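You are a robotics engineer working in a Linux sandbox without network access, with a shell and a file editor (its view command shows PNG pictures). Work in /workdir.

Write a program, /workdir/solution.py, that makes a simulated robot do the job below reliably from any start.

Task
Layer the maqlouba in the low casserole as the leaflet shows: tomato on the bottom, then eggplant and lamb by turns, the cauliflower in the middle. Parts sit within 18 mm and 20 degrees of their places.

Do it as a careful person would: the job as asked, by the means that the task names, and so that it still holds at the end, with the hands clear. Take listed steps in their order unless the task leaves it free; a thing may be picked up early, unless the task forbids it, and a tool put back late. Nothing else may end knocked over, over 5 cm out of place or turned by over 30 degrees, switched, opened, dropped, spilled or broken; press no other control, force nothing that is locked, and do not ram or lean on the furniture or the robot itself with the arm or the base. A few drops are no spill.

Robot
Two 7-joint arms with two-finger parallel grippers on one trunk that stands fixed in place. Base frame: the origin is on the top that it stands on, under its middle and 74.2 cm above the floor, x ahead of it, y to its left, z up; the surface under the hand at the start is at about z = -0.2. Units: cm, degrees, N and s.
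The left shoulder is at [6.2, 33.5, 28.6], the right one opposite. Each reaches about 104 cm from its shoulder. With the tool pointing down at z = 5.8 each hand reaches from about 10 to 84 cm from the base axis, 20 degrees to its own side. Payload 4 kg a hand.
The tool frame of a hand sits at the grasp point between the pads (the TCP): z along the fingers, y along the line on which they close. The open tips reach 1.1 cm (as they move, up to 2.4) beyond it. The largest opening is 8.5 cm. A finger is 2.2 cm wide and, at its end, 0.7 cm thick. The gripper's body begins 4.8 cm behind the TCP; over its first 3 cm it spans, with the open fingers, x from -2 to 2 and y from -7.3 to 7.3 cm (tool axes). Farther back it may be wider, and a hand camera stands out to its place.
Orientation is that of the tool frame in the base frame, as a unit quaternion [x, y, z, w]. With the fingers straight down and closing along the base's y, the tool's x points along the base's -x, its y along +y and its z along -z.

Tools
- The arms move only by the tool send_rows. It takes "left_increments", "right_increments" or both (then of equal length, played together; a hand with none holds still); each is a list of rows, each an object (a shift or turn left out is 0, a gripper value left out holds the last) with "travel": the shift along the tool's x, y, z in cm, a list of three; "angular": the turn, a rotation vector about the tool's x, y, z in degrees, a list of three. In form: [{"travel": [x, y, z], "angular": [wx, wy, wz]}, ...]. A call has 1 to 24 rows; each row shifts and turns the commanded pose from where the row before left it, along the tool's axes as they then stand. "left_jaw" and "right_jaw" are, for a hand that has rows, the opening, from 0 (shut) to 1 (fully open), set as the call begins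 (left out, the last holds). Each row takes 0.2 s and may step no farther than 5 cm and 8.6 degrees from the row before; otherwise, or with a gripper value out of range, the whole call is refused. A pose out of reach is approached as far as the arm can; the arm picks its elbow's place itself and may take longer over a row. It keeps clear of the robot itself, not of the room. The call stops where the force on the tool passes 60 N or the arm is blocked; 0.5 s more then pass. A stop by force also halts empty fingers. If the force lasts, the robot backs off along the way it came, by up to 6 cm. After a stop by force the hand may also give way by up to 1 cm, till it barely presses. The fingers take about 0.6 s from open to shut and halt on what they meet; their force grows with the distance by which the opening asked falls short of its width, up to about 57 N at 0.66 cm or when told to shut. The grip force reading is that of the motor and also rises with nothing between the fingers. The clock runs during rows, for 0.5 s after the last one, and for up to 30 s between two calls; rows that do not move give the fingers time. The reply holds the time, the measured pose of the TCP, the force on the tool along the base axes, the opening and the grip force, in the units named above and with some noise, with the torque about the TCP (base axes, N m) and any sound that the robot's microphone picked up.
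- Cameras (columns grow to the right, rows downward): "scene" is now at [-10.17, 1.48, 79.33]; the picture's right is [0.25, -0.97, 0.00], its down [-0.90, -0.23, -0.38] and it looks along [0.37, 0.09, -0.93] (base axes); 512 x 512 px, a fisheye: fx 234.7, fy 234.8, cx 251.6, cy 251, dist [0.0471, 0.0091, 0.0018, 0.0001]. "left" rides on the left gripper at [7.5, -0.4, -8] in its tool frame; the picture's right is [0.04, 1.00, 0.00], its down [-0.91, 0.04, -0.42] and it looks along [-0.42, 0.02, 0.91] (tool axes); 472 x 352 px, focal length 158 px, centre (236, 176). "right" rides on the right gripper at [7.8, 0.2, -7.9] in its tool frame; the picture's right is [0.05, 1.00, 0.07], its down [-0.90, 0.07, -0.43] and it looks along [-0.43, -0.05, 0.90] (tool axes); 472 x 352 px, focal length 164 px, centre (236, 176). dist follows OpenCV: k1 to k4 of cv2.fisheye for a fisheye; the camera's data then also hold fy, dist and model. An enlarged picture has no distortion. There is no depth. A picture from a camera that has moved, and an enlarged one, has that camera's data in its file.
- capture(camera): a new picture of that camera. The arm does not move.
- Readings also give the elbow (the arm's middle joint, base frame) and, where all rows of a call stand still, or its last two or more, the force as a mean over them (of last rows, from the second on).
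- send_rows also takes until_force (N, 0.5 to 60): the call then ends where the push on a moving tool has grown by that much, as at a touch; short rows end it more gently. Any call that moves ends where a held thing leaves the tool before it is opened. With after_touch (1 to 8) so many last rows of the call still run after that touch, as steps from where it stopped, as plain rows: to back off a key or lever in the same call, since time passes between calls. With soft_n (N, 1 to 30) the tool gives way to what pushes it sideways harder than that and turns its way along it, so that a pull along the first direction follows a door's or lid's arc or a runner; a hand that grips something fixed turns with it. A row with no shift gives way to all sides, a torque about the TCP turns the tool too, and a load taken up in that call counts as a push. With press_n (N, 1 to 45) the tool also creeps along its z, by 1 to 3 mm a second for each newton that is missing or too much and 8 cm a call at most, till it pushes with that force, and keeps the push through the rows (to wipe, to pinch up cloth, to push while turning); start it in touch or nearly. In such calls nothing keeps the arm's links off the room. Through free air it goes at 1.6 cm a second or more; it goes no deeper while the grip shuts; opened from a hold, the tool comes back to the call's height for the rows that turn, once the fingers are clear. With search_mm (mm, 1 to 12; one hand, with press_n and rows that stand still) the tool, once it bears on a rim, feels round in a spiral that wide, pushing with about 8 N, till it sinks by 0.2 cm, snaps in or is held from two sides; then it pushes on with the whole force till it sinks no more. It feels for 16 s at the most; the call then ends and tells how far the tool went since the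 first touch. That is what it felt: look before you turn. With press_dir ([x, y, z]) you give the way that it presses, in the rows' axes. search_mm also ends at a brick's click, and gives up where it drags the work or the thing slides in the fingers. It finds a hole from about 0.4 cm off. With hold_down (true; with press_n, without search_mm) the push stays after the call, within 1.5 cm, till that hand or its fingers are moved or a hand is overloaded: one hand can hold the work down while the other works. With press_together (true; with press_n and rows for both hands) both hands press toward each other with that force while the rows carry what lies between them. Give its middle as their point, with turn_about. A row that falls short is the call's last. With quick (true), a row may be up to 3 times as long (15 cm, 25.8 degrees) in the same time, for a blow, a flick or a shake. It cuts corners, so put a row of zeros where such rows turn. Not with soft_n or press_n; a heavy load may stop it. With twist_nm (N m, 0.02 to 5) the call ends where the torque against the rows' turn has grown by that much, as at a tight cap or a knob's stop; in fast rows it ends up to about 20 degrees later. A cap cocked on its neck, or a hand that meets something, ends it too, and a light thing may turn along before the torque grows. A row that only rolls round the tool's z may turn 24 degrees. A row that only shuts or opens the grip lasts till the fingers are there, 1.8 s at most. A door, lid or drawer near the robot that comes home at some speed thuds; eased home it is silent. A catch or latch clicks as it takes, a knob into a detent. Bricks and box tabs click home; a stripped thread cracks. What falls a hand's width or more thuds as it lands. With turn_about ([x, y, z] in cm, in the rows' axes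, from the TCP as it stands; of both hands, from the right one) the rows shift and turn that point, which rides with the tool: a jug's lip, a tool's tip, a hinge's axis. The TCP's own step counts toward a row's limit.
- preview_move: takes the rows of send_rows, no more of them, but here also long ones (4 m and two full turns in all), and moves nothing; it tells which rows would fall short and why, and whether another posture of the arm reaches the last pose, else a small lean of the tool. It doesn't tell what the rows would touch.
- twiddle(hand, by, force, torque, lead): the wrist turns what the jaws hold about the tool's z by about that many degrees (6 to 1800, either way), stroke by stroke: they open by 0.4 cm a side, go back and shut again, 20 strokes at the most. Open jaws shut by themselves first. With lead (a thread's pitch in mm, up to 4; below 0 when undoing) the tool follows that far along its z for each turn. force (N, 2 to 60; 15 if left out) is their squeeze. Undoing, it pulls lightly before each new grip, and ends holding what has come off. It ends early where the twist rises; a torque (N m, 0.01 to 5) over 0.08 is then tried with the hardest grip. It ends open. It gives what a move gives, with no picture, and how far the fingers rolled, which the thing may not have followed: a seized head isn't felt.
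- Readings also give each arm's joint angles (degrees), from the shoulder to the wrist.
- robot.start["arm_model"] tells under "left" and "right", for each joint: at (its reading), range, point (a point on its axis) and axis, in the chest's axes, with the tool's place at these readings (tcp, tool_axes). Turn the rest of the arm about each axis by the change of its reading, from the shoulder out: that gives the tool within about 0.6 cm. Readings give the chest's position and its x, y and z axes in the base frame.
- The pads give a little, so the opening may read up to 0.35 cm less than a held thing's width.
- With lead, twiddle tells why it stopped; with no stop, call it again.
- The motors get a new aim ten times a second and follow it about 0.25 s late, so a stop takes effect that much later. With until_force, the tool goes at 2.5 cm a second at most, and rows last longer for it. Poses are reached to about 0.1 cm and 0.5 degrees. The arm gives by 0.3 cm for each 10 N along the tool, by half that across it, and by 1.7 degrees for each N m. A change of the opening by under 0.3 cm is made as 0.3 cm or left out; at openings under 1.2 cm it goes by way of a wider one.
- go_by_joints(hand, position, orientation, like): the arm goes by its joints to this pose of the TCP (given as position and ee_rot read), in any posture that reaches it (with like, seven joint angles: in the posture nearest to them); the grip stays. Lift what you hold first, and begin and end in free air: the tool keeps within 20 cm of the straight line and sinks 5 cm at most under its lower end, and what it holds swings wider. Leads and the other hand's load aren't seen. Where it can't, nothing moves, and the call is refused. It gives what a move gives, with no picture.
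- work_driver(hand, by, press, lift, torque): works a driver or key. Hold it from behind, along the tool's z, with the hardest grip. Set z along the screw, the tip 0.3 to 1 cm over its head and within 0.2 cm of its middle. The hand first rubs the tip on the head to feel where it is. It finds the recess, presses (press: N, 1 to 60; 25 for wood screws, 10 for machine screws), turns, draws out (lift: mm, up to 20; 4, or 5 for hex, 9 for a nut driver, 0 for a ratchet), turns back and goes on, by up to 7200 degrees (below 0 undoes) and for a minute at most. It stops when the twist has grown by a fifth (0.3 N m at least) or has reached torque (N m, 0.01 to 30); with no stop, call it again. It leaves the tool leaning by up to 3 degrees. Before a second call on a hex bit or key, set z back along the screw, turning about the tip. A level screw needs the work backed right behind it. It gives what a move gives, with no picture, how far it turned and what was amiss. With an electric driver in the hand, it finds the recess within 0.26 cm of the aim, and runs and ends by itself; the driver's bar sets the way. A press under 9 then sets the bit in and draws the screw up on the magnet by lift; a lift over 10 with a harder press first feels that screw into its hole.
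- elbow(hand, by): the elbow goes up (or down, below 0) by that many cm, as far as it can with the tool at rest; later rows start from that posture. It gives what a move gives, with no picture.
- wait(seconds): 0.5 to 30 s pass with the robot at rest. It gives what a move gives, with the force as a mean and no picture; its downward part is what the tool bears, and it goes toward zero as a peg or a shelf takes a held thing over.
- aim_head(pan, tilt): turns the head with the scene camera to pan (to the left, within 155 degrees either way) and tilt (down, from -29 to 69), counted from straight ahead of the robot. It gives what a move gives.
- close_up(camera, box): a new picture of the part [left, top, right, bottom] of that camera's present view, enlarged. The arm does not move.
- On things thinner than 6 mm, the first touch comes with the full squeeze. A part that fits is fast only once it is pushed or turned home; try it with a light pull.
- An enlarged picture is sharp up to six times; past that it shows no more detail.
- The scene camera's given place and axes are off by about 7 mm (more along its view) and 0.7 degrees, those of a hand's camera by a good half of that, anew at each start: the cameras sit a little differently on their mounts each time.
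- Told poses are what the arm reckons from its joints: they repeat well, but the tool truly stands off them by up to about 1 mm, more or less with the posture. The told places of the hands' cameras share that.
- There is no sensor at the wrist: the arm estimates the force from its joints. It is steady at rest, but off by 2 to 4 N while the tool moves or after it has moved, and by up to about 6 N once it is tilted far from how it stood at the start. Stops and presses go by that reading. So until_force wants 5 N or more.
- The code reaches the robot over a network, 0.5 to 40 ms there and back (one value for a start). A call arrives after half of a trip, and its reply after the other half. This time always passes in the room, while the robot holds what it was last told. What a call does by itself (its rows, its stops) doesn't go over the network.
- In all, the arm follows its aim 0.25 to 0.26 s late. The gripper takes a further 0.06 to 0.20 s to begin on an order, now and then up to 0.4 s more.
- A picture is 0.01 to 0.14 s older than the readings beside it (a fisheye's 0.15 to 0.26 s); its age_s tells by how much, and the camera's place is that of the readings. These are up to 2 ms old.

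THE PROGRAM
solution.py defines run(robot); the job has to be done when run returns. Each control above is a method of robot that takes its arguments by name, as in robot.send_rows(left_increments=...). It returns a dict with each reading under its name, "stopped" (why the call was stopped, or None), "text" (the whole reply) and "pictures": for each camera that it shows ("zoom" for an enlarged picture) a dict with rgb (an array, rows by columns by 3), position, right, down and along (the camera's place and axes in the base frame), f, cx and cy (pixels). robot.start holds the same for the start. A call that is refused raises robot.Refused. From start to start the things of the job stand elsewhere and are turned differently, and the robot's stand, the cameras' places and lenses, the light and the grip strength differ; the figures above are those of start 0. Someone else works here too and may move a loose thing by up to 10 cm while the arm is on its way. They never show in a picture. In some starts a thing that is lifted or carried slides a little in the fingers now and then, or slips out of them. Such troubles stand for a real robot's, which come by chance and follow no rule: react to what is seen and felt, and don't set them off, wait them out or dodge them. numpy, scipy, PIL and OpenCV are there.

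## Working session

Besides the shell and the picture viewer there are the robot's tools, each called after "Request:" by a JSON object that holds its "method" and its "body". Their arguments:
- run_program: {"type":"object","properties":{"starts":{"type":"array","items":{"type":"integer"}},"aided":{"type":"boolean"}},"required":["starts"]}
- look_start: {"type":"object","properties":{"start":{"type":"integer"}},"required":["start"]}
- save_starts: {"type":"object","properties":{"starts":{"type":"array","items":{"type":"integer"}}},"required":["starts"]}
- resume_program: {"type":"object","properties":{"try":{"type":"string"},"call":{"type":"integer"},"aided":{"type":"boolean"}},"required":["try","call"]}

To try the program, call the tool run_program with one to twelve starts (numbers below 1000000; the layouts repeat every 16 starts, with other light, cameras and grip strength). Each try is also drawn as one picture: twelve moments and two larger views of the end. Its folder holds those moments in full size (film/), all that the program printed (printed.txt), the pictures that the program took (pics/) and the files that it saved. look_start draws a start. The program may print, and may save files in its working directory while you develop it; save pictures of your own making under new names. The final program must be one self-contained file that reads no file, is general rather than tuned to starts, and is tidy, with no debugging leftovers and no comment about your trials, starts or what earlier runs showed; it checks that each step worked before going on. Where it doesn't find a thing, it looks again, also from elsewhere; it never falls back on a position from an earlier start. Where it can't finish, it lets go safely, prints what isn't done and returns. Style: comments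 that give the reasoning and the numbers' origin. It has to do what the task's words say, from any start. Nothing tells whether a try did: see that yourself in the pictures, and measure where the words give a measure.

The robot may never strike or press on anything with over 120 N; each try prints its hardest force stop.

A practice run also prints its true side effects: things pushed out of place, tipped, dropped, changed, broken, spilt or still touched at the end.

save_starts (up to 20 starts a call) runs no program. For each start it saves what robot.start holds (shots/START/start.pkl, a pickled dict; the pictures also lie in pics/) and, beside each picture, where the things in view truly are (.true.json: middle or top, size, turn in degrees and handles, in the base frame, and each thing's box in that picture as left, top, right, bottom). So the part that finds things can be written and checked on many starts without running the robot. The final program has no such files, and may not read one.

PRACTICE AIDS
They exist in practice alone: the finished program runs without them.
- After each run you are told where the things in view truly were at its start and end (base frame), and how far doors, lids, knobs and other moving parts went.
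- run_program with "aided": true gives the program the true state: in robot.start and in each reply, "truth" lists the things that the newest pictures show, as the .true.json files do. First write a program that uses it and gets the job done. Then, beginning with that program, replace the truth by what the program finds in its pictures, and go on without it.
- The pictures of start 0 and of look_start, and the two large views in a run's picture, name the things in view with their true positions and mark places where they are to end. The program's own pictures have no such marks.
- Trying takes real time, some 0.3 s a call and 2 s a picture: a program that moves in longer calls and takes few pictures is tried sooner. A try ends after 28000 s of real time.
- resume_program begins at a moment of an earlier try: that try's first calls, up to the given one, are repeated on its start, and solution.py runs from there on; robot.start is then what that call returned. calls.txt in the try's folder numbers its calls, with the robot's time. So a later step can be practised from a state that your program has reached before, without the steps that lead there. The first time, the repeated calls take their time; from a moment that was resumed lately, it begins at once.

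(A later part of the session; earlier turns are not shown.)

Request:
{"method": "run_program", "body": {"starts": [14,8,6,0], "aided": true}}

```text
start 14: the program ran to its end; ended at 935 s after 742 calls; force stops 0; side effects: lamb chunk2 broken; floret broken; picture: runs/028_start14/film.png
truly, at the start (base frame, cm): low casserole middle [37.5, 8.4, 4.1], turned -93.0 degrees; tomato slice middle [39.6, 38.3, 1.6], turned 45.0 degrees; tomato slice middle [14.6, -12.8, 0.4], turned 79.0 degrees; tomato slice middle [16.4, -36.7, 0.4], turned -120.0 degrees; tomato slice middle [28.0, -14.6, 1.6], turned -81.0 degrees; tomato slice middle [32.2, -32.1, 1.6], turned 161.0 degrees; tomato slice middle [44.8, -14.0, 1.6], turned -72.0 degrees; tomato slice middle [48.8, -27.3, 1.6], turned 91.0 degrees; eggplant slice middle [49.7, 45.4, 0.6], turned 81.0 degrees; lamb chunk middle [19.7, 39.9, 1.4], turned -118.0 degrees; eggplant slice middle [18.4, 32.0, 0.6], turned -15.0 degrees; lamb chunk middle [56.3, 38.9, 1.4], turned -85.0 degrees; eggplant slice middle [39.3, -24.7, 1.7], turned 104.0 degrees; lamb chunk middle [37.3, 44.8, 1.4], turned 179.0 degrees; cauliflower floret middle [27.1, 46.3, 1.5], turned -3.0 degrees; leaflet middle [64.7, 7.4, 13.0], turned -93.0 degrees
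truly, at the end (base frame, cm): low casserole middle [37.5, 8.4, 4.1], turned -93.0 degrees; tomato slice middle [40.1, 39.0, 1.6], turned 41.0 degrees; tomato slice middle [14.8, -12.7, 0.4], turned 77.0 degrees; tomato slice middle [16.4, -36.7, 0.4], turned -120.0 degrees; tomato slice middle [28.0, -14.6, 1.6], turned -81.0 degrees; tomato slice middle [32.3, -32.0, 1.6], turned 159.0 degrees; tomato slice middle [45.0, -13.9, 1.6], turned -72.0 degrees; tomato slice middle [48.6, -27.3, 1.6], turned 93.0 degrees; eggplant slice middle [49.7, 45.4, 0.6], turned 81.0 degrees; lamb chunk middle [19.5, 40.0, 1.4], turned -118.0 degrees; eggplant slice middle [18.1, 32.4, 0.6], turned -12.0 degrees; lamb chunk middle [56.3, 38.9, 1.4], turned -85.0 degrees; eggplant slice middle [39.2, -24.8, 1.7], turned 104.0 degrees; lamb chunk middle [37.4, 45.0, 1.4], turned 173.0 degrees; cauliflower floret middle [26.9, 46.6, 1.5], turned -1.0 degrees; small serving board middle [38.1, 33.8, 0.4], turned -96.0 degrees

start 8: the program ran to its end; ended at 904 s after 720 calls; force stops 0; side effects: lamb chunk0 broken; lamb chunk2 broken; floret broken; picture: runs/028_start8/film.png
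truly, at the start (base frame, cm): low casserole middle [36.0, -3.7, 3.7], turned -96.0 degrees; tomato slice middle [39.1, -31.8, 1.3], turned 78.0 degrees; tomato slice middle [13.8, -18.5, 0.1], turned 143.0 degrees; tomato slice middle [50.7, -32.4, 1.3], turned -14.0 degrees; tomato slice middle [37.8, -53.6, 0.1], turned -25.0 degrees; tomato slice middle [43.7, -38.8, 1.3], turned 69.0 degrees; tomato slice middle [16.8, -40.8, 0.1], turned 122.0 degrees; tomato slice middle [48.6, -45.2, 1.3], turned -141.0 degrees; eggplant slice middle [43.1, 23.9, 1.5], turned -40.0 degrees; lamb chunk middle [17.0, 22.8, 1.2], turned 0.0 degrees; eggplant slice middle [15.4, 15.0, 0.3], turned 74.0 degrees; lamb chunk middle [29.7, 33.2, 1.1], turned -158.0 degrees; eggplant slice middle [40.0, 33.6, 0.3], turned 123.0 degrees; lamb chunk middle [50.7, 21.6, 1.1], turned 36.0 degrees; cauliflower floret middle [24.0, 15.1, 2.4], turned 49.0 degrees; white cutting board middle [42.3, -34.8, 0.1], turned -83.0 degrees
truly, at the end (base frame, cm): low casserole middle [36.0, -3.8, 3.7], turned -96.0 degrees; tomato slice middle [39.0, -31.8, 1.3], turned 79.0 degrees; tomato slice middle [13.9, -18.7, 0.1], turned 141.0 degrees; tomato slice middle [50.7, -32.4, 1.3], turned -15.0 degrees; tomato slice middle [37.7, -53.9, 0.1], turned -25.0 degrees; tomato slice middle [43.6, -38.8, 1.3], turned 71.0 degrees; tomato slice middle [16.2, -40.5, 0.1], turned 122.0 degrees; tomato slice middle [48.7, -45.2, 1.3], turned -141.0 degrees; eggplant slice middle [43.1, 23.9, 1.5], turned -39.0 degrees; lamb chunk middle [16.9, 22.7, 1.1], turned 0.0 degrees; eggplant slice middle [15.4, 15.0, 0.3], turned 74.0 degrees; lamb chunk middle [33.8, 37.3, 1.1], turned -151.0 degrees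; eggplant slice middle [40.0, 33.6, 0.3], turned 123.0 degrees; lamb chunk middle [50.8, 21.5, 1.1], turned 33.0 degrees; cauliflower floret middle [23.9, 15.1, 2.4], turned 49.0 degrees; small serving board middle [33.2, 19.0, 0.1], turned -83.0 degrees

start 6: the program ran to its end; ended at 740 s after 587 calls; force stops 0; side effects: none; picture: runs/028_start6/film.png
truly, at the start (base frame, cm): low casserole middle [32.2, 2.9, 3.4], turned -72.0 degrees; tomato slice middle [30.7, -16.4, 1.1], turned 134.0 degrees; tomato slice middle [14.4, -24.9, -0.1], turned 114.0 degrees; tomato slice middle [31.3, -44.7, -0.1], turned 68.0 degrees; tomato slice middle [57.3, -31.9, -0.1], turned 84.0 degrees; tomato slice middle [36.2, -28.1, 1.1], turned 127.0 degrees; tomato slice middle [41.3, -20.0, 1.1], turned -123.0 degrees; tomato slice middle [44.7, -30.4, 1.1], turned -56.0 degrees; eggplant slice middle [21.5, 30.3, 1.3], turned 97.0 degrees; lamb chunk middle [14.4, 26.6, 0.8], turned 54.0 degrees; eggplant slice middle [26.0, 20.8, 1.3], turned -83.0 degrees; lamb chunk middle [39.1, 40.7, 0.8], turned -59.0 degrees; eggplant slice middle [33.6, 24.7, 1.3], turned 96.0 degrees; lamb chunk middle [43.6, 19.1, 2.1], turned -127.0 degrees; cauliflower floret middle [28.6, 39.6, 0.9], turned -87.0 degrees; white cutting board middle [36.7, -25.4, -0.1], turned -87.0 degrees
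truly, at the end (base frame, cm): low casserole middle [32.2, 2.9, 3.4], turned -72.0 degrees; tomato slice middle [30.7, -16.3, 1.1], turned 131.0 degrees; tomato slice middle [14.2, -24.9, -0.1], turned 111.0 degrees; tomato slice middle [31.2, -44.9, -0.1], turned 65.0 degrees; tomato slice middle [57.3, -31.9, -0.1], turned 86.0 degrees; tomato slice middle [36.2, -28.1, 1.1], turned 127.0 degrees; tomato slice middle [41.4, -20.1, 1.1], turned -123.0 degrees; tomato slice middle [44.8, -30.3, 1.1], turned -56.0 degrees; eggplant slice middle [21.4, 30.4, 1.3], turned 97.0 degrees; lamb chunk middle [14.4, 26.6, 0.8], turned 54.0 degrees; eggplant slice middle [25.9, 20.9, 1.3], turned -83.0 degrees; lamb chunk middle [39.1, 40.7, 0.8], turned -59.0 degrees; eggplant slice middle [33.6, 24.7, 1.3], turned 96.0 degrees; lamb chunk middle [43.8, 19.2, 2.1], turned -128.0 degrees; cauliflower floret middle [28.6, 39.6, 0.9], turned -87.0 degrees; small serving board middle [33.8, 26.7, -0.1], turned -89.0 degrees

start 0: the program ran to its end; ended at 860 s after 702 calls; force stops 0; side effects: none; picture: runs/028_start0/film.png
truly, at the start (base frame, cm): low casserole middle [34.5, -5.5, 4.0], turned -87.0 degrees; tomato slice middle [59.4, -31.8, 0.4], turned -49.0 degrees; tomato slice middle [21.8, -42.0, 1.5], turned 49.0 degrees; tomato slice middle [40.8, -44.1, 1.5], turned -97.0 degrees; tomato slice middle [10.0, 2.0, 0.4], turned -76.0 degrees; tomato slice middle [28.9, -27.7, 1.5], turned 124.0 degrees; tomato slice middle [41.2, -32.0, 1.5], turned 76.0 degrees; tomato slice middle [20.5, -28.2, 1.5], turned -12.0 degrees; eggplant slice middle [16.3, 30.4, 0.5], turned 168.0 degrees; lamb chunk middle [18.8, 15.4, 2.6],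 turned -10.0 degrees; eggplant slice middle [34.3, 21.8, 1.8], turned -114.0 degrees; lamb chunk middle [24.5, 17.6, 2.6], turned -149.0 degrees; eggplant slice middle [43.8, 31.8, 1.7], turned -156.0 degrees; lamb chunk middle [29.2, 34.1, 1.4], turned -47.0 degrees; cauliflower floret middle [41.8, 14.8, 2.7], turned 30.0 degrees; leaflet middle [61.4, -4.2, 13.0], turned -87.0 degrees
truly, at the end (base frame, cm): low casserole middle [34.5, -5.5, 4.0], turned -87.0 degrees; tomato slice middle [59.6, -31.5, 0.4], turned -50.0 degrees; tomato slice middle [21.5, -42.1, 1.5], turned 51.0 degrees; tomato slice middle [40.7, -44.3, 1.5], turned -95.0 degrees; tomato slice middle [9.6, 1.9, 0.4], turned -76.0 degrees; tomato slice middle [28.9, -27.7, 1.5], turned 124.0 degrees; tomato slice middle [35.5, -39.6, 1.5], turned 77.0 degrees; tomato slice middle [20.1, -28.4, 1.5], turned -15.0 degrees; eggplant slice middle [16.3, 30.5, 0.5], turned 168.0 degrees; lamb chunk middle [18.8, 15.4, 2.6], turned -11.0 degrees; eggplant slice middle [34.3, 21.8, 1.8], turned -114.0 degrees; lamb chunk middle [24.7, 17.6, 2.6], turned -150.0 degrees; eggplant slice middle [43.4, 32.8, 1.4], turned -151.0 degrees; lamb chunk middle [29.1, 34.3, 1.4], turned -48.0 degrees; cauliflower floret middle [42.0, 14.8, 2.7], turned 28.0 degrees; small serving board middle [32.2, 20.0, 0.4], turned -80.0 degrees
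```

```bash
cd /workdir && for k in 14 8 6 0; do sed "s/^/$k /; s/ w[0-9.]* / /" runs/028_start$k/log.txt; echo; done | grep " d " | awk '{k=substr($2,1,4); print k,$4,$6,$0}' | sort -k1,1 -k2,2n -k3,3n | cut -d' ' -f4- | sed 's/ d / /; s/ up / /' | cut -c1-190
```

```text
0 caul0 0.35 0.7 20/5 20/5 23/7 20/4 20/5 20/5 20/5 20/6 23/7 20/4 20/5 20/5 20/5 23/7 20/4 20/4 
14 caul0 0.55 0.9 31/13 40/28>79/43 54/1 54/0 51/0 51/0 54/0 51/0 51/0 51/0 51/0 51/0 51/0 51/0 51/0 51/0 
8 caul0 0.55 0.9 Lt1.6 55/0 55/0 55/0 57/0 57/0 57/0 57/0 57/0 55/0 57/0 55/0 55/1 55/0 55/0 55/0 57/0 
0 eggp2 0.15 0.5 4/2 7/3 4/2 7/3 4/2 7/4 4/2 7/3 4/2 7/3 4/2 7/4 4/2 7/4 4/2 7/4 
14 eggp2 0.15 0.5 9/3 9/2 3/2 9/3 9/2 3/2 9/3 9/2 3/2 9/3 9/2 3/1 9/4 9/2 3/2 9/4 
8 eggp2 0.15 0.5 7/2 2/2 7/4 7/2 2/2 7/4 7/2 2/2 7/4 7/3 2/2 7/3 7/2 2/2 7/3 7/3 
0 eggp0 0.29 0.5 12/7 12/6 12/6 12/6 12/6 12/6 12/6 12/6 12/5 12/5 12/5 12/6 12/6 12/5 12/5 12/6 
14 eggp0 0.29 0.5 16/5 16/6 19/6 Lt1.6 16/4 19/6 Lt1.7 16/6 
6 eggp0 0.29 0.5 Lt1.5 25/0 22/1 22/0 22/1 25/2 25/1 25/0 22/1 22/1 22/1 25/2 25/1 25/1 22/0 22/0 22/1 skip cauliflower 0
8 eggp0 0.29 0.5 44/59>7/9 16/7 16/7 16/7 16/8 18/10 18/11 18/11 18/11 34/42>16/7 16/7 16/8 18/12 44/55>2/0 16/7 16/8 
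14 eggp1 0.45 0.8 32/28>25/0 61/46>36/4 72/44>32/3 36/4 45/9 45/9 68/51>36/4 45/9 45/8 68/51>36/4 45/9 72/42>36/4 t1.6 45/9 45/8 72/43>36/4 45/8 
6 eggp1 0.45 0.8 25/8 25/8 30/10>25/10 25/8 30/10 25/8 25/7 30/9>30/11 25/8 25/7 25/8 25/8 30/9>25/9 25/8 30/12>25/9 25/9 setback no path is free
8 eggp1 0.45 0.8 18/14 Lt1.6 11/3 32/34>28/16 23/12 Lt1.7 11/5>-58/0 
14 lamb1 0.1 0.5 4/2 4/1 4/1 4/1 4/0 4/2 4/2 4/2 4/1 4/0 4/0 4/1 4/2 4/2 4/1 4/1 
8 lamb1 0.1 0.5 8/0 8/0 8/0 8/0 8/0 8/0 8/0 8/0 8/0 13/0>8/0 8/0 8/0 8/0 8/0 8/0 8/0 
0 lamb0 0.25 0.5 12/4 12/5 17/7 9/4 12/4 12/5 Lt1.5 12/2 17/3 12/2 17/3 12/2 17/3 12/2 17/4 12/2 17/3 
14 lamb2 0.35 0.6 11/18 Lt2.1 33/1 33/1 33/0 33/1 33/0 27/0 27/0 27/1 27/0 27/0 27/0 27/0 27/0 27/0 27/0 
8 lamb2 0.35 0.6 27/10 25/6 25/7 27/10 25/6 25/6 27/10 84/35>25/0 32/0 32/0 32/0 32/0 32/0 32/0 32/0 32/0 
0 lamb1 0.45 0.7 17/10 20/11 20/11 20/11 t1.6 20/13 25/22>20/12 20/13 20/13 20/12 20/12 t1.6 20/12 17/13 20/10>17/12 20/14>17/13 17/14 17/14 setback no path is free
6 lamb1 0.45 0.7 18/15 13/13 13/11 13/11 13/11 13/12 13/12 13/12 13/12 13/12 13/11 13/11 13/11 13/12 13/12 13/12 
0 lamb2 0.45 1.3 20/11 17/11 20/11>17/11 t1.6 17/13 17/12 20/14 17/14 17/12 17/13 t1.7 17/13 17/15 17/13 20/15 17/13 17/14>20/13 17/11 
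6 lamb2 0.45 1.3 18/15 13/13 13/12 13/11 13/11 13/11 13/15>18/15 13/12 13/16 10/13>13/12 13/15 13/12 13/16 13/15 13/13 13/16 
14 lamb0 0.6 0.9 t1.6 33/17 33/20 t1.7 33/18 33/15 t1.4 36/20 t1.6 36/18 t1.7 36/18 36/20 36/19 t1.6 36/17 36/22 t1.6 33/18 t1.4 33/16 36/20 36/21 t1.6 33/18 
8 lamb0 0.6 0.9 t1.7 52/12 75/57>57/0 57/0 57/0 57/0 57/0 57/0 57/0 57/0 57/0 57/0 57/0 57/0 57/0 57/0 57/0 
0 toma0 0.3 0.5 25/1 25/1 38/2 25/1 66/32>17/1 25/1 74/27>22/1 30/0>25/1 25/1 43/2 35/0 43/2>38/2 30/1 25/1 Lt1.9 17/0>-69/0 25/1 
14 toma0 0.3 0.5 29/2 38/3>32/4 38/3 25/2 38/4 25/2 41/3 25/2 38/3 25/3 38/2>38/4 38/4 32/2 29/2 25/2 32/2 
6 toma0 0.3 0.5 28/2 28/1 25/1 36/1 25/1 Lt1.4 15/0>103/13 Lt1.4 28/0 
8 toma0 0.3 0.5 36/2 Lt1.6 29/0 25/1 25/0 25/0 20/1 29/0>34/1 29/1 29/0 29/1 25/1 25/0 25/1 20/0>25/1 20/0 29/0>34/1 
0 toma1 0.3 0.9 25/1 74/28>22/1 43/2 35/2 43/2 25/1>30/1 25/1 25/1 35/1 Lt1.6 22/0 38/1>35/2 Lt1.5 22/0 
14 toma1 0.3 0.9 32/3 32/3 32/3 32/2 41/4 38/3 32/3 32/3 32/3 32/3 32/3 32/2 32/3 32/2 32/3 41/4 
6 toma1 0.3 0.9 25/1 43/2 36/2 25/0 33/2 33/2 41/1 28/1 25/1 41/2 28/2 25/1 36/2 25/1 43/2 41/1>36/2 
8 toma1 0.3 0.9 36/0 36/1 Lt1.4 20/0>25/1 41/1 29/1 Lt1.5 20/0 
0 toma2 0.4 0.6 35/2 43/3 38/2 35/1 53/2 46/2 51/2 38/1 t1.4 35/1 46/2 105/14>38/1 38/1 35/2 46/1 35/2 t1.5 46/2>51/1 
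6 toma2 0.4 0.6 33/2 51/2 41/1>36/1 36/1 36/1 51/2 41/1 36/1 33/1>36/2 Lt1.5 33/0>36/1 Lt1.5 33/0>28/1 
8 toma2 0.4 0.6 45/1 50/2 36/1 Lt1.4 36/0 34/1 34/0 34/0 41/1 41/1 41/1 36/1 36/1 36/1 36/1 36/1 34/1 
0 toma3 0.4 0.9 35/1 43/2 43/1 46/2 35/2 46/2 35/1 Lt1.6 35/1 46/1>43/2 53/2 43/2 43/2 43/2 46/1 38/0 35/1 
14 toma3 0.4 0.9 32/3 45/4 45/5 41/4 45/5 45/4 45/4 45/4 41/4 48/5 32/3 48/5 32/3 Lt1.5 25/0>45/4 41/3 41/3 
6 toma3 0.4 0.9 36/1 36/1 Lt1.5 28/0>-61/0 Lt1.7 28/1>-61/1 
8 toma3 0.4 0.9 57/2 50/2 36/1 50/3 41/1>36/1 36/1 57/1 57/0>57/2 57/2 57/2 50/2 50/1 57/2>52/2 45/1 Lt1.5 34/0>29/1 41/1>36/1 
14 toma4 0.4 1.4 45/4 45/4 48/5 38/4 41/4 45/4 48/5 38/3 45/4 45/3 48/4 38/3 45/4 45/4 48/5 38/3 
6 toma4 0.4 1.4 36/2 33/1 41/1>36/2 36/2 t1.5 36/2 36/1 51/4 49/2 36/1 72/34>41/2 36/1 36/1 56/26>28/1 36/1 36/1 77/32>33/1 
8 toma4 0.4 1.4 Lt1.5 41/0>36/0 36/1 Lt1.7 41/1 
0 toma6 0.4 2.2 Lt1.7 30/0>43/1 51/1 38/1 35/1 51/1 38/1 35/1 53/2 51/2 38/2 35/1 53/1 51/1 35/2 51/1 38/1 setback no path is free
14 toma6 0.4 2.2 32/4 41/4 48/5 38/3 Lt1.7 25/2>38/3 32/3 54/6 41/4 t1.4 41/4 41/3 48/5 38/3>32/4 41/3 t1.4 45/5 32/3 45/4 
6 toma6 0.4 2.2 36/1 33/1 43/1 43/3>49/2 36/1>33/2 101/18>28/1 36/1 36/0 Lt1.7 28/0>88/27 41/0 41/1 36/1 36/1 36/1 51/1 41/1 
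8 toma6 0.4 2.2 52/1 57/1 45/1 45/1 45/2 t1.4 52/2 57/2 50/1 41/2 57/2>52/2 45/1 Lt1.4 36/0 36/0 Lt1.6 34/0 
0 toma5 0.55 0.8 51/0 51/0 51/0 51/0 51/0 51/0 51/0 51/0 51/0 51/0 51/0 51/0 51/0 51/0 51/0 51/0 
14 toma5 0.55 0.8 61/7 45/6 68/7 45/5 48/6 65/8 57/7 57/7 45/5 57/6 54/5 45/4 57/7 61/8 57/6 48/6 
6 toma5 0.55 0.8 51/2 49/2 56/2>59/3 103/25>51/0 51/0 116/17>43/0 51/0 51/1 49/1 67/1 64/1 51/0 51/1 51/1 Lt1.6 49/0 51/0 
8 toma5 0.55 0.8 73/3 73/2 78/3 73/3>68/2 66/2 78/2 L68/2 68/2 68/2 68/2 66/2 73/3>68/2 78/3 78/2 78/3 73/3 
```

```bash
cd /workdir && ls && ls src dev && wc -l src/* && cat build.sh && ./build.sh && cat src/a_head.py src/b_arm.py
```

```text
build.sh
dev
montage.py
pics
runs
shots
solution.py
src
start0
v
dev:
base.py
cal.pkl
col.npy
col.py
collect1.py
collect2.py
collect3.py
ed.py
hand.py
lamb.npy
lamb.pkl
layouts.json
layouts.py
leaf.py
load.py
prep.py
spot1.py
sum.py
t_cal.py
t_drop.py
t_face.py
t_fit.py
t_flo.py
t_flo2.py
t_flo3.py
t_flo4.py
t_flo5.py
t_flo6.py
t_flo7.py
t_flo8.py
t_hand.py
t_jaw.py
t_lamb.py
t_ov.py
t_pot.py
t_prof.py
t_shape.py
t_tune.py
trace.py
x_drop.py
x_grip.py
x_grip2.py
x_jaw.py

src:
a_head.py
b_arm.py
c_world.py
d_see.py
e_pieces.py
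f_plan.py
g_job.py
  220 src/a_head.py
  195 src/b_arm.py
  334 src/c_world.py
  160 src/d_see.py
  298 src/e_pieces.py
  177 src/f_plan.py
  408 src/g_job.py
 1792 total
#!/bin/bash
cd /workdir; cat src/[a-g]_*.py > solution.py; [ "$1" = final ] || cat dev/trace.py >> solution.py; python3 -c "import ast;ast.parse(open('solution.py').read())"; wc -l solution.py
1864 solution.py
"""Layer the maqlouba in the low casserole, in the order and pattern of the leaflet.

The head camera finds the casserole, the leaflet and the food. Each hand camera is then
calibrated on the casserole's rim. Piece by piece, a hand looks from two sides, fits the piece's
shape, picks the grasp with most room, grips softly, checks how the piece sits in the fingers
and where the casserole stands, lays the piece down and looks whether it lies in its place.

Lengths are in cm, angles in degrees and forces in N, in the base frame unless stated otherwise.
"""
from contextlib import suppress
from dataclasses import dataclass, field, replace
from functools import lru_cache
from itertools import combinations, product
from operator import itemgetter

import cv2
import numpy as np
from scipy import ndimage
from scipy.optimize import least_squares
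from scipy.spatial.transform import Rotation

# --------------------------------------------------------------------------------------------
# The things. Casserole and food share one scale, which is measured on the rim; these are their
# sizes at scale 1.
# --------------------------------------------------------------------------------------------
RIM_RADIUS = 12.75
RIM_WIDTH = 0.58
POT_HEIGHT = 8.43
POT_DEPTH = 8.05
HANDLE_REACH = 15.9        # from the casserole's axis
HANDLE_HALF_WIDTH = 4.2
SIZES = {'tomato': (5.51, 5.51, 1.23), 'eggplant': (5.93, 5.93, 1.54),
         'lamb': (4.88, 3.90, 3.19), 'cauliflower': (4.32, 4.32, 3.33)}
# A slice's side as (height, radius), in shares of its thickness and its diameter.
SLICE_PROFILES = {'tomato': ((-0.5, 0.485), (0, 0.5), (0.4, 0.495)),
                  'eggplant': ((-0.5, 0.47), (0, 0.495), (0.5, 0.482))}
# The floret is a ball, cut flat below; its widest part lies a little under its middle.
FLORET_PROFILE = ((-0.5, 0.366), (-0.35, 0.442), (-0.15, 0.495), (0.05, 0.483), (0.25, 0.402),
                  (0.48, 0.15))
# A lamb chunk is the hull of balls at these points, fitted to its outlines from all sides. Its
# lumps tell which face it lies on.
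LAMB_BALL_RADIUS = 0.64
LAMB_BALLS = ((-1.78, -0.62, -0.75), (-1.32, -1.08, -1.07), (-1.56, -1.03, 0.66),
              (-1.70, 0.95, -1.06), (-1.76, 0.71, -1.02), (-1.54, 1.26, 0.53), (-1.17, 1.15, 0.98),
              (1.57, -0.97, -0.20), (1.19, -1.15, -1.02), (1.32, -1.17, 0.67), (0.78, -1.15, 0.83),
              (1.80, 0.94, -0.43), (1.29, 1.28, -1.01), (1.30, 1.07, 0.97))
# The turns that put it on each of its six faces, the right one first.
LAMB_RESTS = ((0, 0, 0), (-80, 0, 0), (90, 0, 0), (180, 0, 0), (0, 90, 0), (0, -90, 0))
BOARD_THICKNESS = 1.25
LEAFLET_WIDTH, LEAFLET_LENGTH = 42.0, 29.7      # an A3 sheet
LEAFLET_LEAN, LEAFLET_DEPTH = 27.0, 19.3        # it leans back on a stand of this depth

# The leaflet's steps 2 to 6: the kind, its distance from the middle as a share of the rim's
# radius, and its bearings from the far handle, as measured in the drawing "from above".
STEPS = (('tomato', 0.0, (0,)),
         ('tomato', 0.546, (30, 90, 150, 210, 270, 330)),
         ('eggplant', 0.513, (0, 120, 240)),
         ('lamb', 0.476, (60, 180, 300)),
         ('cauliflower', 0.0, (0,)))

UP = np.array([0.0, 0.0, 1.0])
FINGERS_DOWN = np.diag([1.0, -1.0, -1.0])       # tool axes with the camera toward +x


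class Setback(Exception):
    """A step didn't work; the job can go on after another look."""


class NoPath(Setback):
    """A pose can't be reached from here; the arm hasn't moved."""


# --------------------------------------------------------------------------------------------
# Geometry
# --------------------------------------------------------------------------------------------
def norm(v):
    return np.linalg.norm(v, axis=-1)


def unit(v):
    return v / (norm(v)[..., None] + 1e-12)


def dot(a, b):
    return np.sum(a * b, axis=-1)


def wrap(angle, period=360.0):
    return (angle + period / 2) % period - period / 2


def heading(angle):
    """Level unit vectors with the given bearings."""
    angle = np.radians(angle)
    return np.stack([np.cos(angle), np.sin(angle), np.zeros_like(angle)], axis=-1)


def bearing(v):
    return np.degrees(np.arctan2(v[..., 1], v[..., 0]))


def angle_between(a, b):
    return np.degrees(np.arctan2(norm(np.cross(a, b)), dot(a, b)))


def angle_about(axis, a, b):
    """The signed angle from a to b, both at right angles to the axis."""
    return np.degrees(np.arctan2(dot(axis, np.cross(a, b)), dot(a, b)))


def turn(vector):
    """Rotation matrices from rotation vectors."""
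    vector = np.array(vector, float)
    matrices = Rotation.from_rotvec(vector.reshape(-1, 3), degrees=True).as_matrix()
    return matrices.reshape(vector.shape + (3,))


def turn_vector(matrix):
    return Rotation.from_matrix(matrix).as_rotvec(degrees=True)


def turn_about(axis, angle):
    return turn(np.asarray(angle, float)[..., None] * axis)


def swing(a, b):
    """The shortest rotation vector that takes direction a to direction b."""
    return unit(np.cross(a, b)) * angle_between(a, b)[..., None]


def grid(*ranges):
    """Every combination of the given values, as one flat array for each range."""
    return [values.ravel() for values in np.meshgrid(*ranges, indexing='ij')]


def around(span, step):
    return np.arange(-round(span / step), round(span / step) + 1) * step


def tilts(span, step):
    """Rotations about level axes."""
    return turn(np.column_stack(grid(around(span, step), around(span, step), 0)))


def circle(centre, radius, count=36):
    return (np.asarray(centre)[..., None, :]
            + np.asarray(radius)[..., None, None] * heading(np.linspace(0, 360, count + 1)))


def polyline(corners, count):
    return np.concatenate([np.linspace(a, b, count, endpoint=False)
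                           for a, b in zip(corners, corners[1:])] + [corners[-1:]])


def crossing(starts, directions):
    """The point nearest to some lines."""
    across = np.array([np.eye(3) - np.outer(each, each) for each in unit(directions)])
    return np.linalg.solve(across.sum(axis=0), np.einsum('nij,nj->i', across, starts))


def level_distance(a, b):
    return norm((a - b)[..., :2])


def at_height(point, height):
    return point * [1, 1, 0] + np.asarray(height)[..., None] * UP


@dataclass
class View:
    """A picture with its camera; the columns of `axes` are right, down and along."""
    rgb: np.ndarray
    position: np.ndarray
    axes: np.ndarray
    focal: float
    centre: np.ndarray
    fisheye: np.ndarray = None

    @classmethod
    def of(cls, picture):
        axes = np.column_stack([picture[name] for name in ('right', 'down', 'along')])
        return cls(np.asarray(picture['rgb']), np.array(picture['position'], float), axes,
                   picture['f'], np.array([picture['cx'], picture['cy']]) - 0.5,
                   picture['dist'] if picture.get('model') == 'fisheye' else None)

    def corrected(self, error):
        """The same view with the camera shifted (error[:3]) and turned (error[3:]) in its axes."""
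        return replace(self, position=self.position + self.axes @ error[:3],
                       axes=self.axes @ turn(error[3:]))

    def project(self, points):
        local = (points - self.position) @ self.axes
        if self.fisheye is None:
            return self.centre + self.focal * local[..., :2] / np.maximum(local[..., 2:], 0.1)
        angle = np.arctan2(norm(local[..., :2]), local[..., 2])
        angle = angle * np.polyval([*self.fisheye[::-1], 1.0], angle ** 2)
        return self.centre + self.focal * unit(local[..., :2]) * angle[..., None]

    def on_level(self, pixels, height):
        """Where the rays through pixels of an undistorted picture meet a level plane."""
        rays = (pixels - self.centre) / self.focal @ self.axes[:, :2].T + self.axes[:, 2]
        return self.position + rays * (height - self.position[2]) / rays[..., 2:]

    def shows(self, points):
        pixels = self.project(points)
        return np.all((pixels >= 1) & (pixels <= np.array(self.rgb.shape[1::-1]) - 2), axis=-1)

    def sample(self, image, points):
        """The image's values where a two-dimensional array of points appears."""
        return cv2.remap(image, self.project(points).astype(np.float32), None, cv2.INTER_LINEAR,
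                         borderMode=cv2.BORDER_REPLICATE)

    def box_round(self, points):
        size = np.array(self.rgb.shape[1::-1])
        pixels = self.project(points)
        low = np.clip(pixels.min(axis=0), 0, size - 40)
        high = np.clip(pixels.max(axis=0), low + 40, size)
        return [int(value) for value in (*low, *high)]


# --------------------------------------------------------------------------------------------
# The arms
# --------------------------------------------------------------------------------------------
FULL_OPENING = 8.5
PAD_HALF_WIDTH = 1.1
TOUCH_FORCE = 6.0       # just over the 2 to 4 N by which the force estimate errs in motion
HOLDING_FORCE = 3.0     # ample for pieces that weigh under 1 N
IDLE_FORCE = 0.7        # empty jaws at rest read up to 0.3 N


def tip_reach(opening):
    """How far the fingertips stand beyond the TCP: they swing on 5.7 cm links, from 1.1 cm when
    open to 2.4 cm when shut."""
    return np.sqrt(5.7 ** 2 - (opening / 2 - 0.6) ** 2) - 3.28


class Arm:
    """One arm with its gripper and camera. A pose is a position and a matrix of tool axes."""

    def __init__(self, robot, side):
        self.robot, self.side = robot, side
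        start = robot.start
        model = start['arm_model'][side]
        joints = np.array(model['point']) + start['chest position']
        self.shoulder = np.array([*joints[0, :2], joints[1, 2]])
        self.upper_arm = norm(joints[3] - joints[1])
        self.forearm = norm(joints[5] - joints[3])
        self.hand = norm(np.array(model['tcp']) - model['point'][5])
        # The arms are mirror images: joints 1, 3, 5 and 7 count in opposite senses.
        self.sense = np.sign(model['axis'][0][2])
        self.readings = start
        self.position, self.axes = self.measured_pose()     # the commanded pose
        # The camera in the tool frame, and the error of that mounting once it is known.
        view = View.of(start['pictures'][side])
        self.mount = replace(view, position=(view.position - self.position) @ self.axes,
                             axes=self.axes.T @ view.axes)
        self.camera_error = np.zeros(6)
        self.held = None        # the piece between the fingers, in the tool frame
        self.held_width = 0.0

    def read(self, name):
        return np.array(self.readings[f'{self.side}_{name}'], float)

    @property
    def opening(self):
        return float(self.read('gripper_width'))

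    @property
    def grip_force(self):
        return float(self.read('finger_force'))

    def measured_pose(self):
        return self.read('position'), Rotation.from_quat(self.read('ee_rot')).as_matrix()

    def posture(self, position, axes):
        """Wrist, elbow and the angles of joints 5 to 7 with the elbow straight above the line
        from shoulder to wrist, which is near what the arm picks itself."""
        along = axes[..., 2]
        wrist = position - self.hand * along
        span = norm(wrist - self.shoulder)[..., None]
        toward = (wrist - self.shoulder) / span
        hinge = unit(np.cross(UP, toward))
        ahead = (self.upper_arm ** 2 + span ** 2 - self.forearm ** 2) / (2 * span)
        rise = np.sqrt(np.maximum(self.upper_arm ** 2 - ahead ** 2, 0))
        elbow = self.shoulder + ahead * toward + rise * np.cross(toward, hinge)
        forearm = unit(wrist - elbow)
        wrist_hinge = unit(np.cross(forearm, along))
        return (wrist, elbow, angle_about(forearm, hinge, wrist_hinge),
                angle_between(forearm, along), angle_about(along, -axes[..., 1], wrist_hinge))

    def to_polar(self, position, axes, roll_near=None):
        """A pose as the wrist's distance and bearing from the shoulder's axis, the TCP's height,
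        and the tool's lean (two numbers) and roll as seen along that bearing. Straight lines in
        these numbers go round the arm's own foot and keep joint 7 away from its stop."""
        offset = position - self.hand * axes[:, 2] - self.shoulder
        local = turn_about(UP, -bearing(offset)) @ axes
        lean = swing(-UP, local[:, 2])
        if roll_near is None:
            roll_near = self.posture(position, axes)[4]
        roll = roll_near + wrap(bearing(turn(-lean) @ local[:, 0]) - roll_near)
        return np.array([norm(offset[:2]), bearing(offset), position[2], *lean[:2], roll])

    def from_polar(self, polar):
        distance, direction, height, lean_x, lean_y, roll = np.moveaxis(polar, -1, 0)
        lean = turn(np.stack([lean_x, lean_y, np.zeros_like(roll)], axis=-1))
        axes = turn_about(UP, direction) @ lean @ turn_about(UP, roll) @ FINGERS_DOWN
        position = (self.shoulder + distance[..., None] * heading(direction)
                    + self.hand * axes[..., 2])
        position[..., 2] = height
        return position, axes

    def polar(self):
        return self.to_polar(self.position, self.axes, self.sense * self.read('joint angles')[6])

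    def rows(self, poses):
        position, axes = self.position, self.axes
        rows = []
        for next_position, next_axes in poses:
            rows.append({'travel': ((next_position - position) @ axes).tolist(),
                         'angular': turn_vector(axes.T @ next_axes).tolist()})
            position, axes = next_position, next_axes
        return rows

    def follow(self, poses, opening=None, **options):
        """Go through the poses, one a row; return why the arm stopped early, or None."""
        if opening is not None:
            options[f'{self.side}_jaw'] = float(np.clip(opening / FULL_OPENING, 0, 1))
        for first in range(0, len(poses), 24):
            part = poses[first:first + 24]
            self.readings = self.robot.send_rows(
                **{f'{self.side}_increments': self.rows(part)}, **options)
            position, axes = self.measured_pose()
            stopped = self.readings['stopped']
            if not stopped and norm(position - part[-1][0]) > 1.0:
                stopped = 'the arm fell short'
            self.position, self.axes = (position, axes) if stopped else part[-1]
            if stopped:
                return stopped
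        return None

    def line(self, position, axes=None, step=2.0):
        """Poses along a straight line from the commanded pose, at most `step` and 6 degrees
        apart."""
        shift = position - self.position
        twist = np.zeros(3) if axes is None else turn_vector(self.axes.T @ axes)
        count = int(max(norm(shift) / step, norm(twist) / 6.0)) + 1
        return [(self.position + share * shift, self.axes @ turn(share * twist))
                for share in np.arange(1, count + 1) / count]

    def curve(self, corners, step=3.0):
        """Poses through corners in polar form, at most `step` and 7 degrees apart. The first and
        last rows are short, so that a held piece isn't jerked and pictures after it are sharp."""
        dense = np.concatenate([np.linspace(a, b, 60) for a, b in zip(corners, corners[1:])])
        position, axes = self.from_polar(dense)
        twist = norm(turn_vector(np.swapaxes(axes[:-1], 1, 2) @ axes[1:]))
        rows = np.cumsum([0, *np.maximum(norm(np.diff(position, axis=0)) / step, twist / 7.0)])
        lengths = np.array([0.3, 0.6, *[1.0] * max(int(rows[-1]), 0), 0.6, 0.3, 0.1, 0.0])
        marks = np.cumsum(lengths) / lengths.sum() * rows[-1]
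        polar = np.column_stack([np.interp(marks, rows, column) for column in dense.T])
        return list(zip(*self.from_polar(polar)))

    def go(self, poses, opening=None):
        stopped = self.follow(poses, opening)
        if stopped:
            raise Setback(stopped)

    def feel_way_to(self, position):
        """Go slowly until something is touched; return how far is left to go. Rows of 0.2 cm
        let the force overshoot by only a few newtons. The force estimate can fake a touch, so
        only one that comes again at the same spot counts."""
        left = np.inf
        while self.follow(self.line(position, step=0.2), until_force=TOUCH_FORCE):
            before, left = left, norm(position - self.position)
            if left < 0.3 or left > before - 0.5:
                return left
        return 0.0

    def set_jaws(self, opening):
        self.follow([(self.position, self.axes)], opening)

    def squeeze(self, opening):
        """Set the jaws and return their force at rest. They may overshoot and correct themselves
        for a second or two, and the motor's force means nothing while they do."""
        self.set_jaws(opening)
        for _ in range(4):
            width, force = self.opening, self.grip_force
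            self.readings = self.robot.wait(seconds=0.5)
            if abs(self.opening - width) < 0.04 and abs(self.grip_force - force) < 1.5:
                break
        return self.grip_force

    def grip(self, width, step, tries):
        """Close by `step` under a width, and by more such steps while the force is low. The jaws
        make no move under 0.3 cm and overshoot on long ones, so each step has a short run-up."""
        for opening in width - step * np.arange(1, tries + 1):
            self.set_jaws(opening + 0.5)
            if self.squeeze(opening) > HOLDING_FORCE:
                break

    def raise_elbow(self):
        """The elbow drifts sideways over many moves; poses are planned with it on top."""
        if norm(self.read('elbow') - self.posture(self.position, self.axes)[1]) > 8:
            self.readings = self.robot.elbow(hand=self.side, by=20)

    def told_view(self, points=None):
        """A picture, enlarged on the points if any are given, with the camera as it is told."""
        if points is None:
            return View.of(self.robot.capture(camera=self.side)['pictures'][self.side])
        box = self.mount.box_round((points - self.position) @ self.axes)
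        return View.of(self.robot.close_up(camera=self.side, box=box)['pictures']['zoom'])

    def view(self, points=None):
        return self.told_view(points).corrected(self.camera_error)
```

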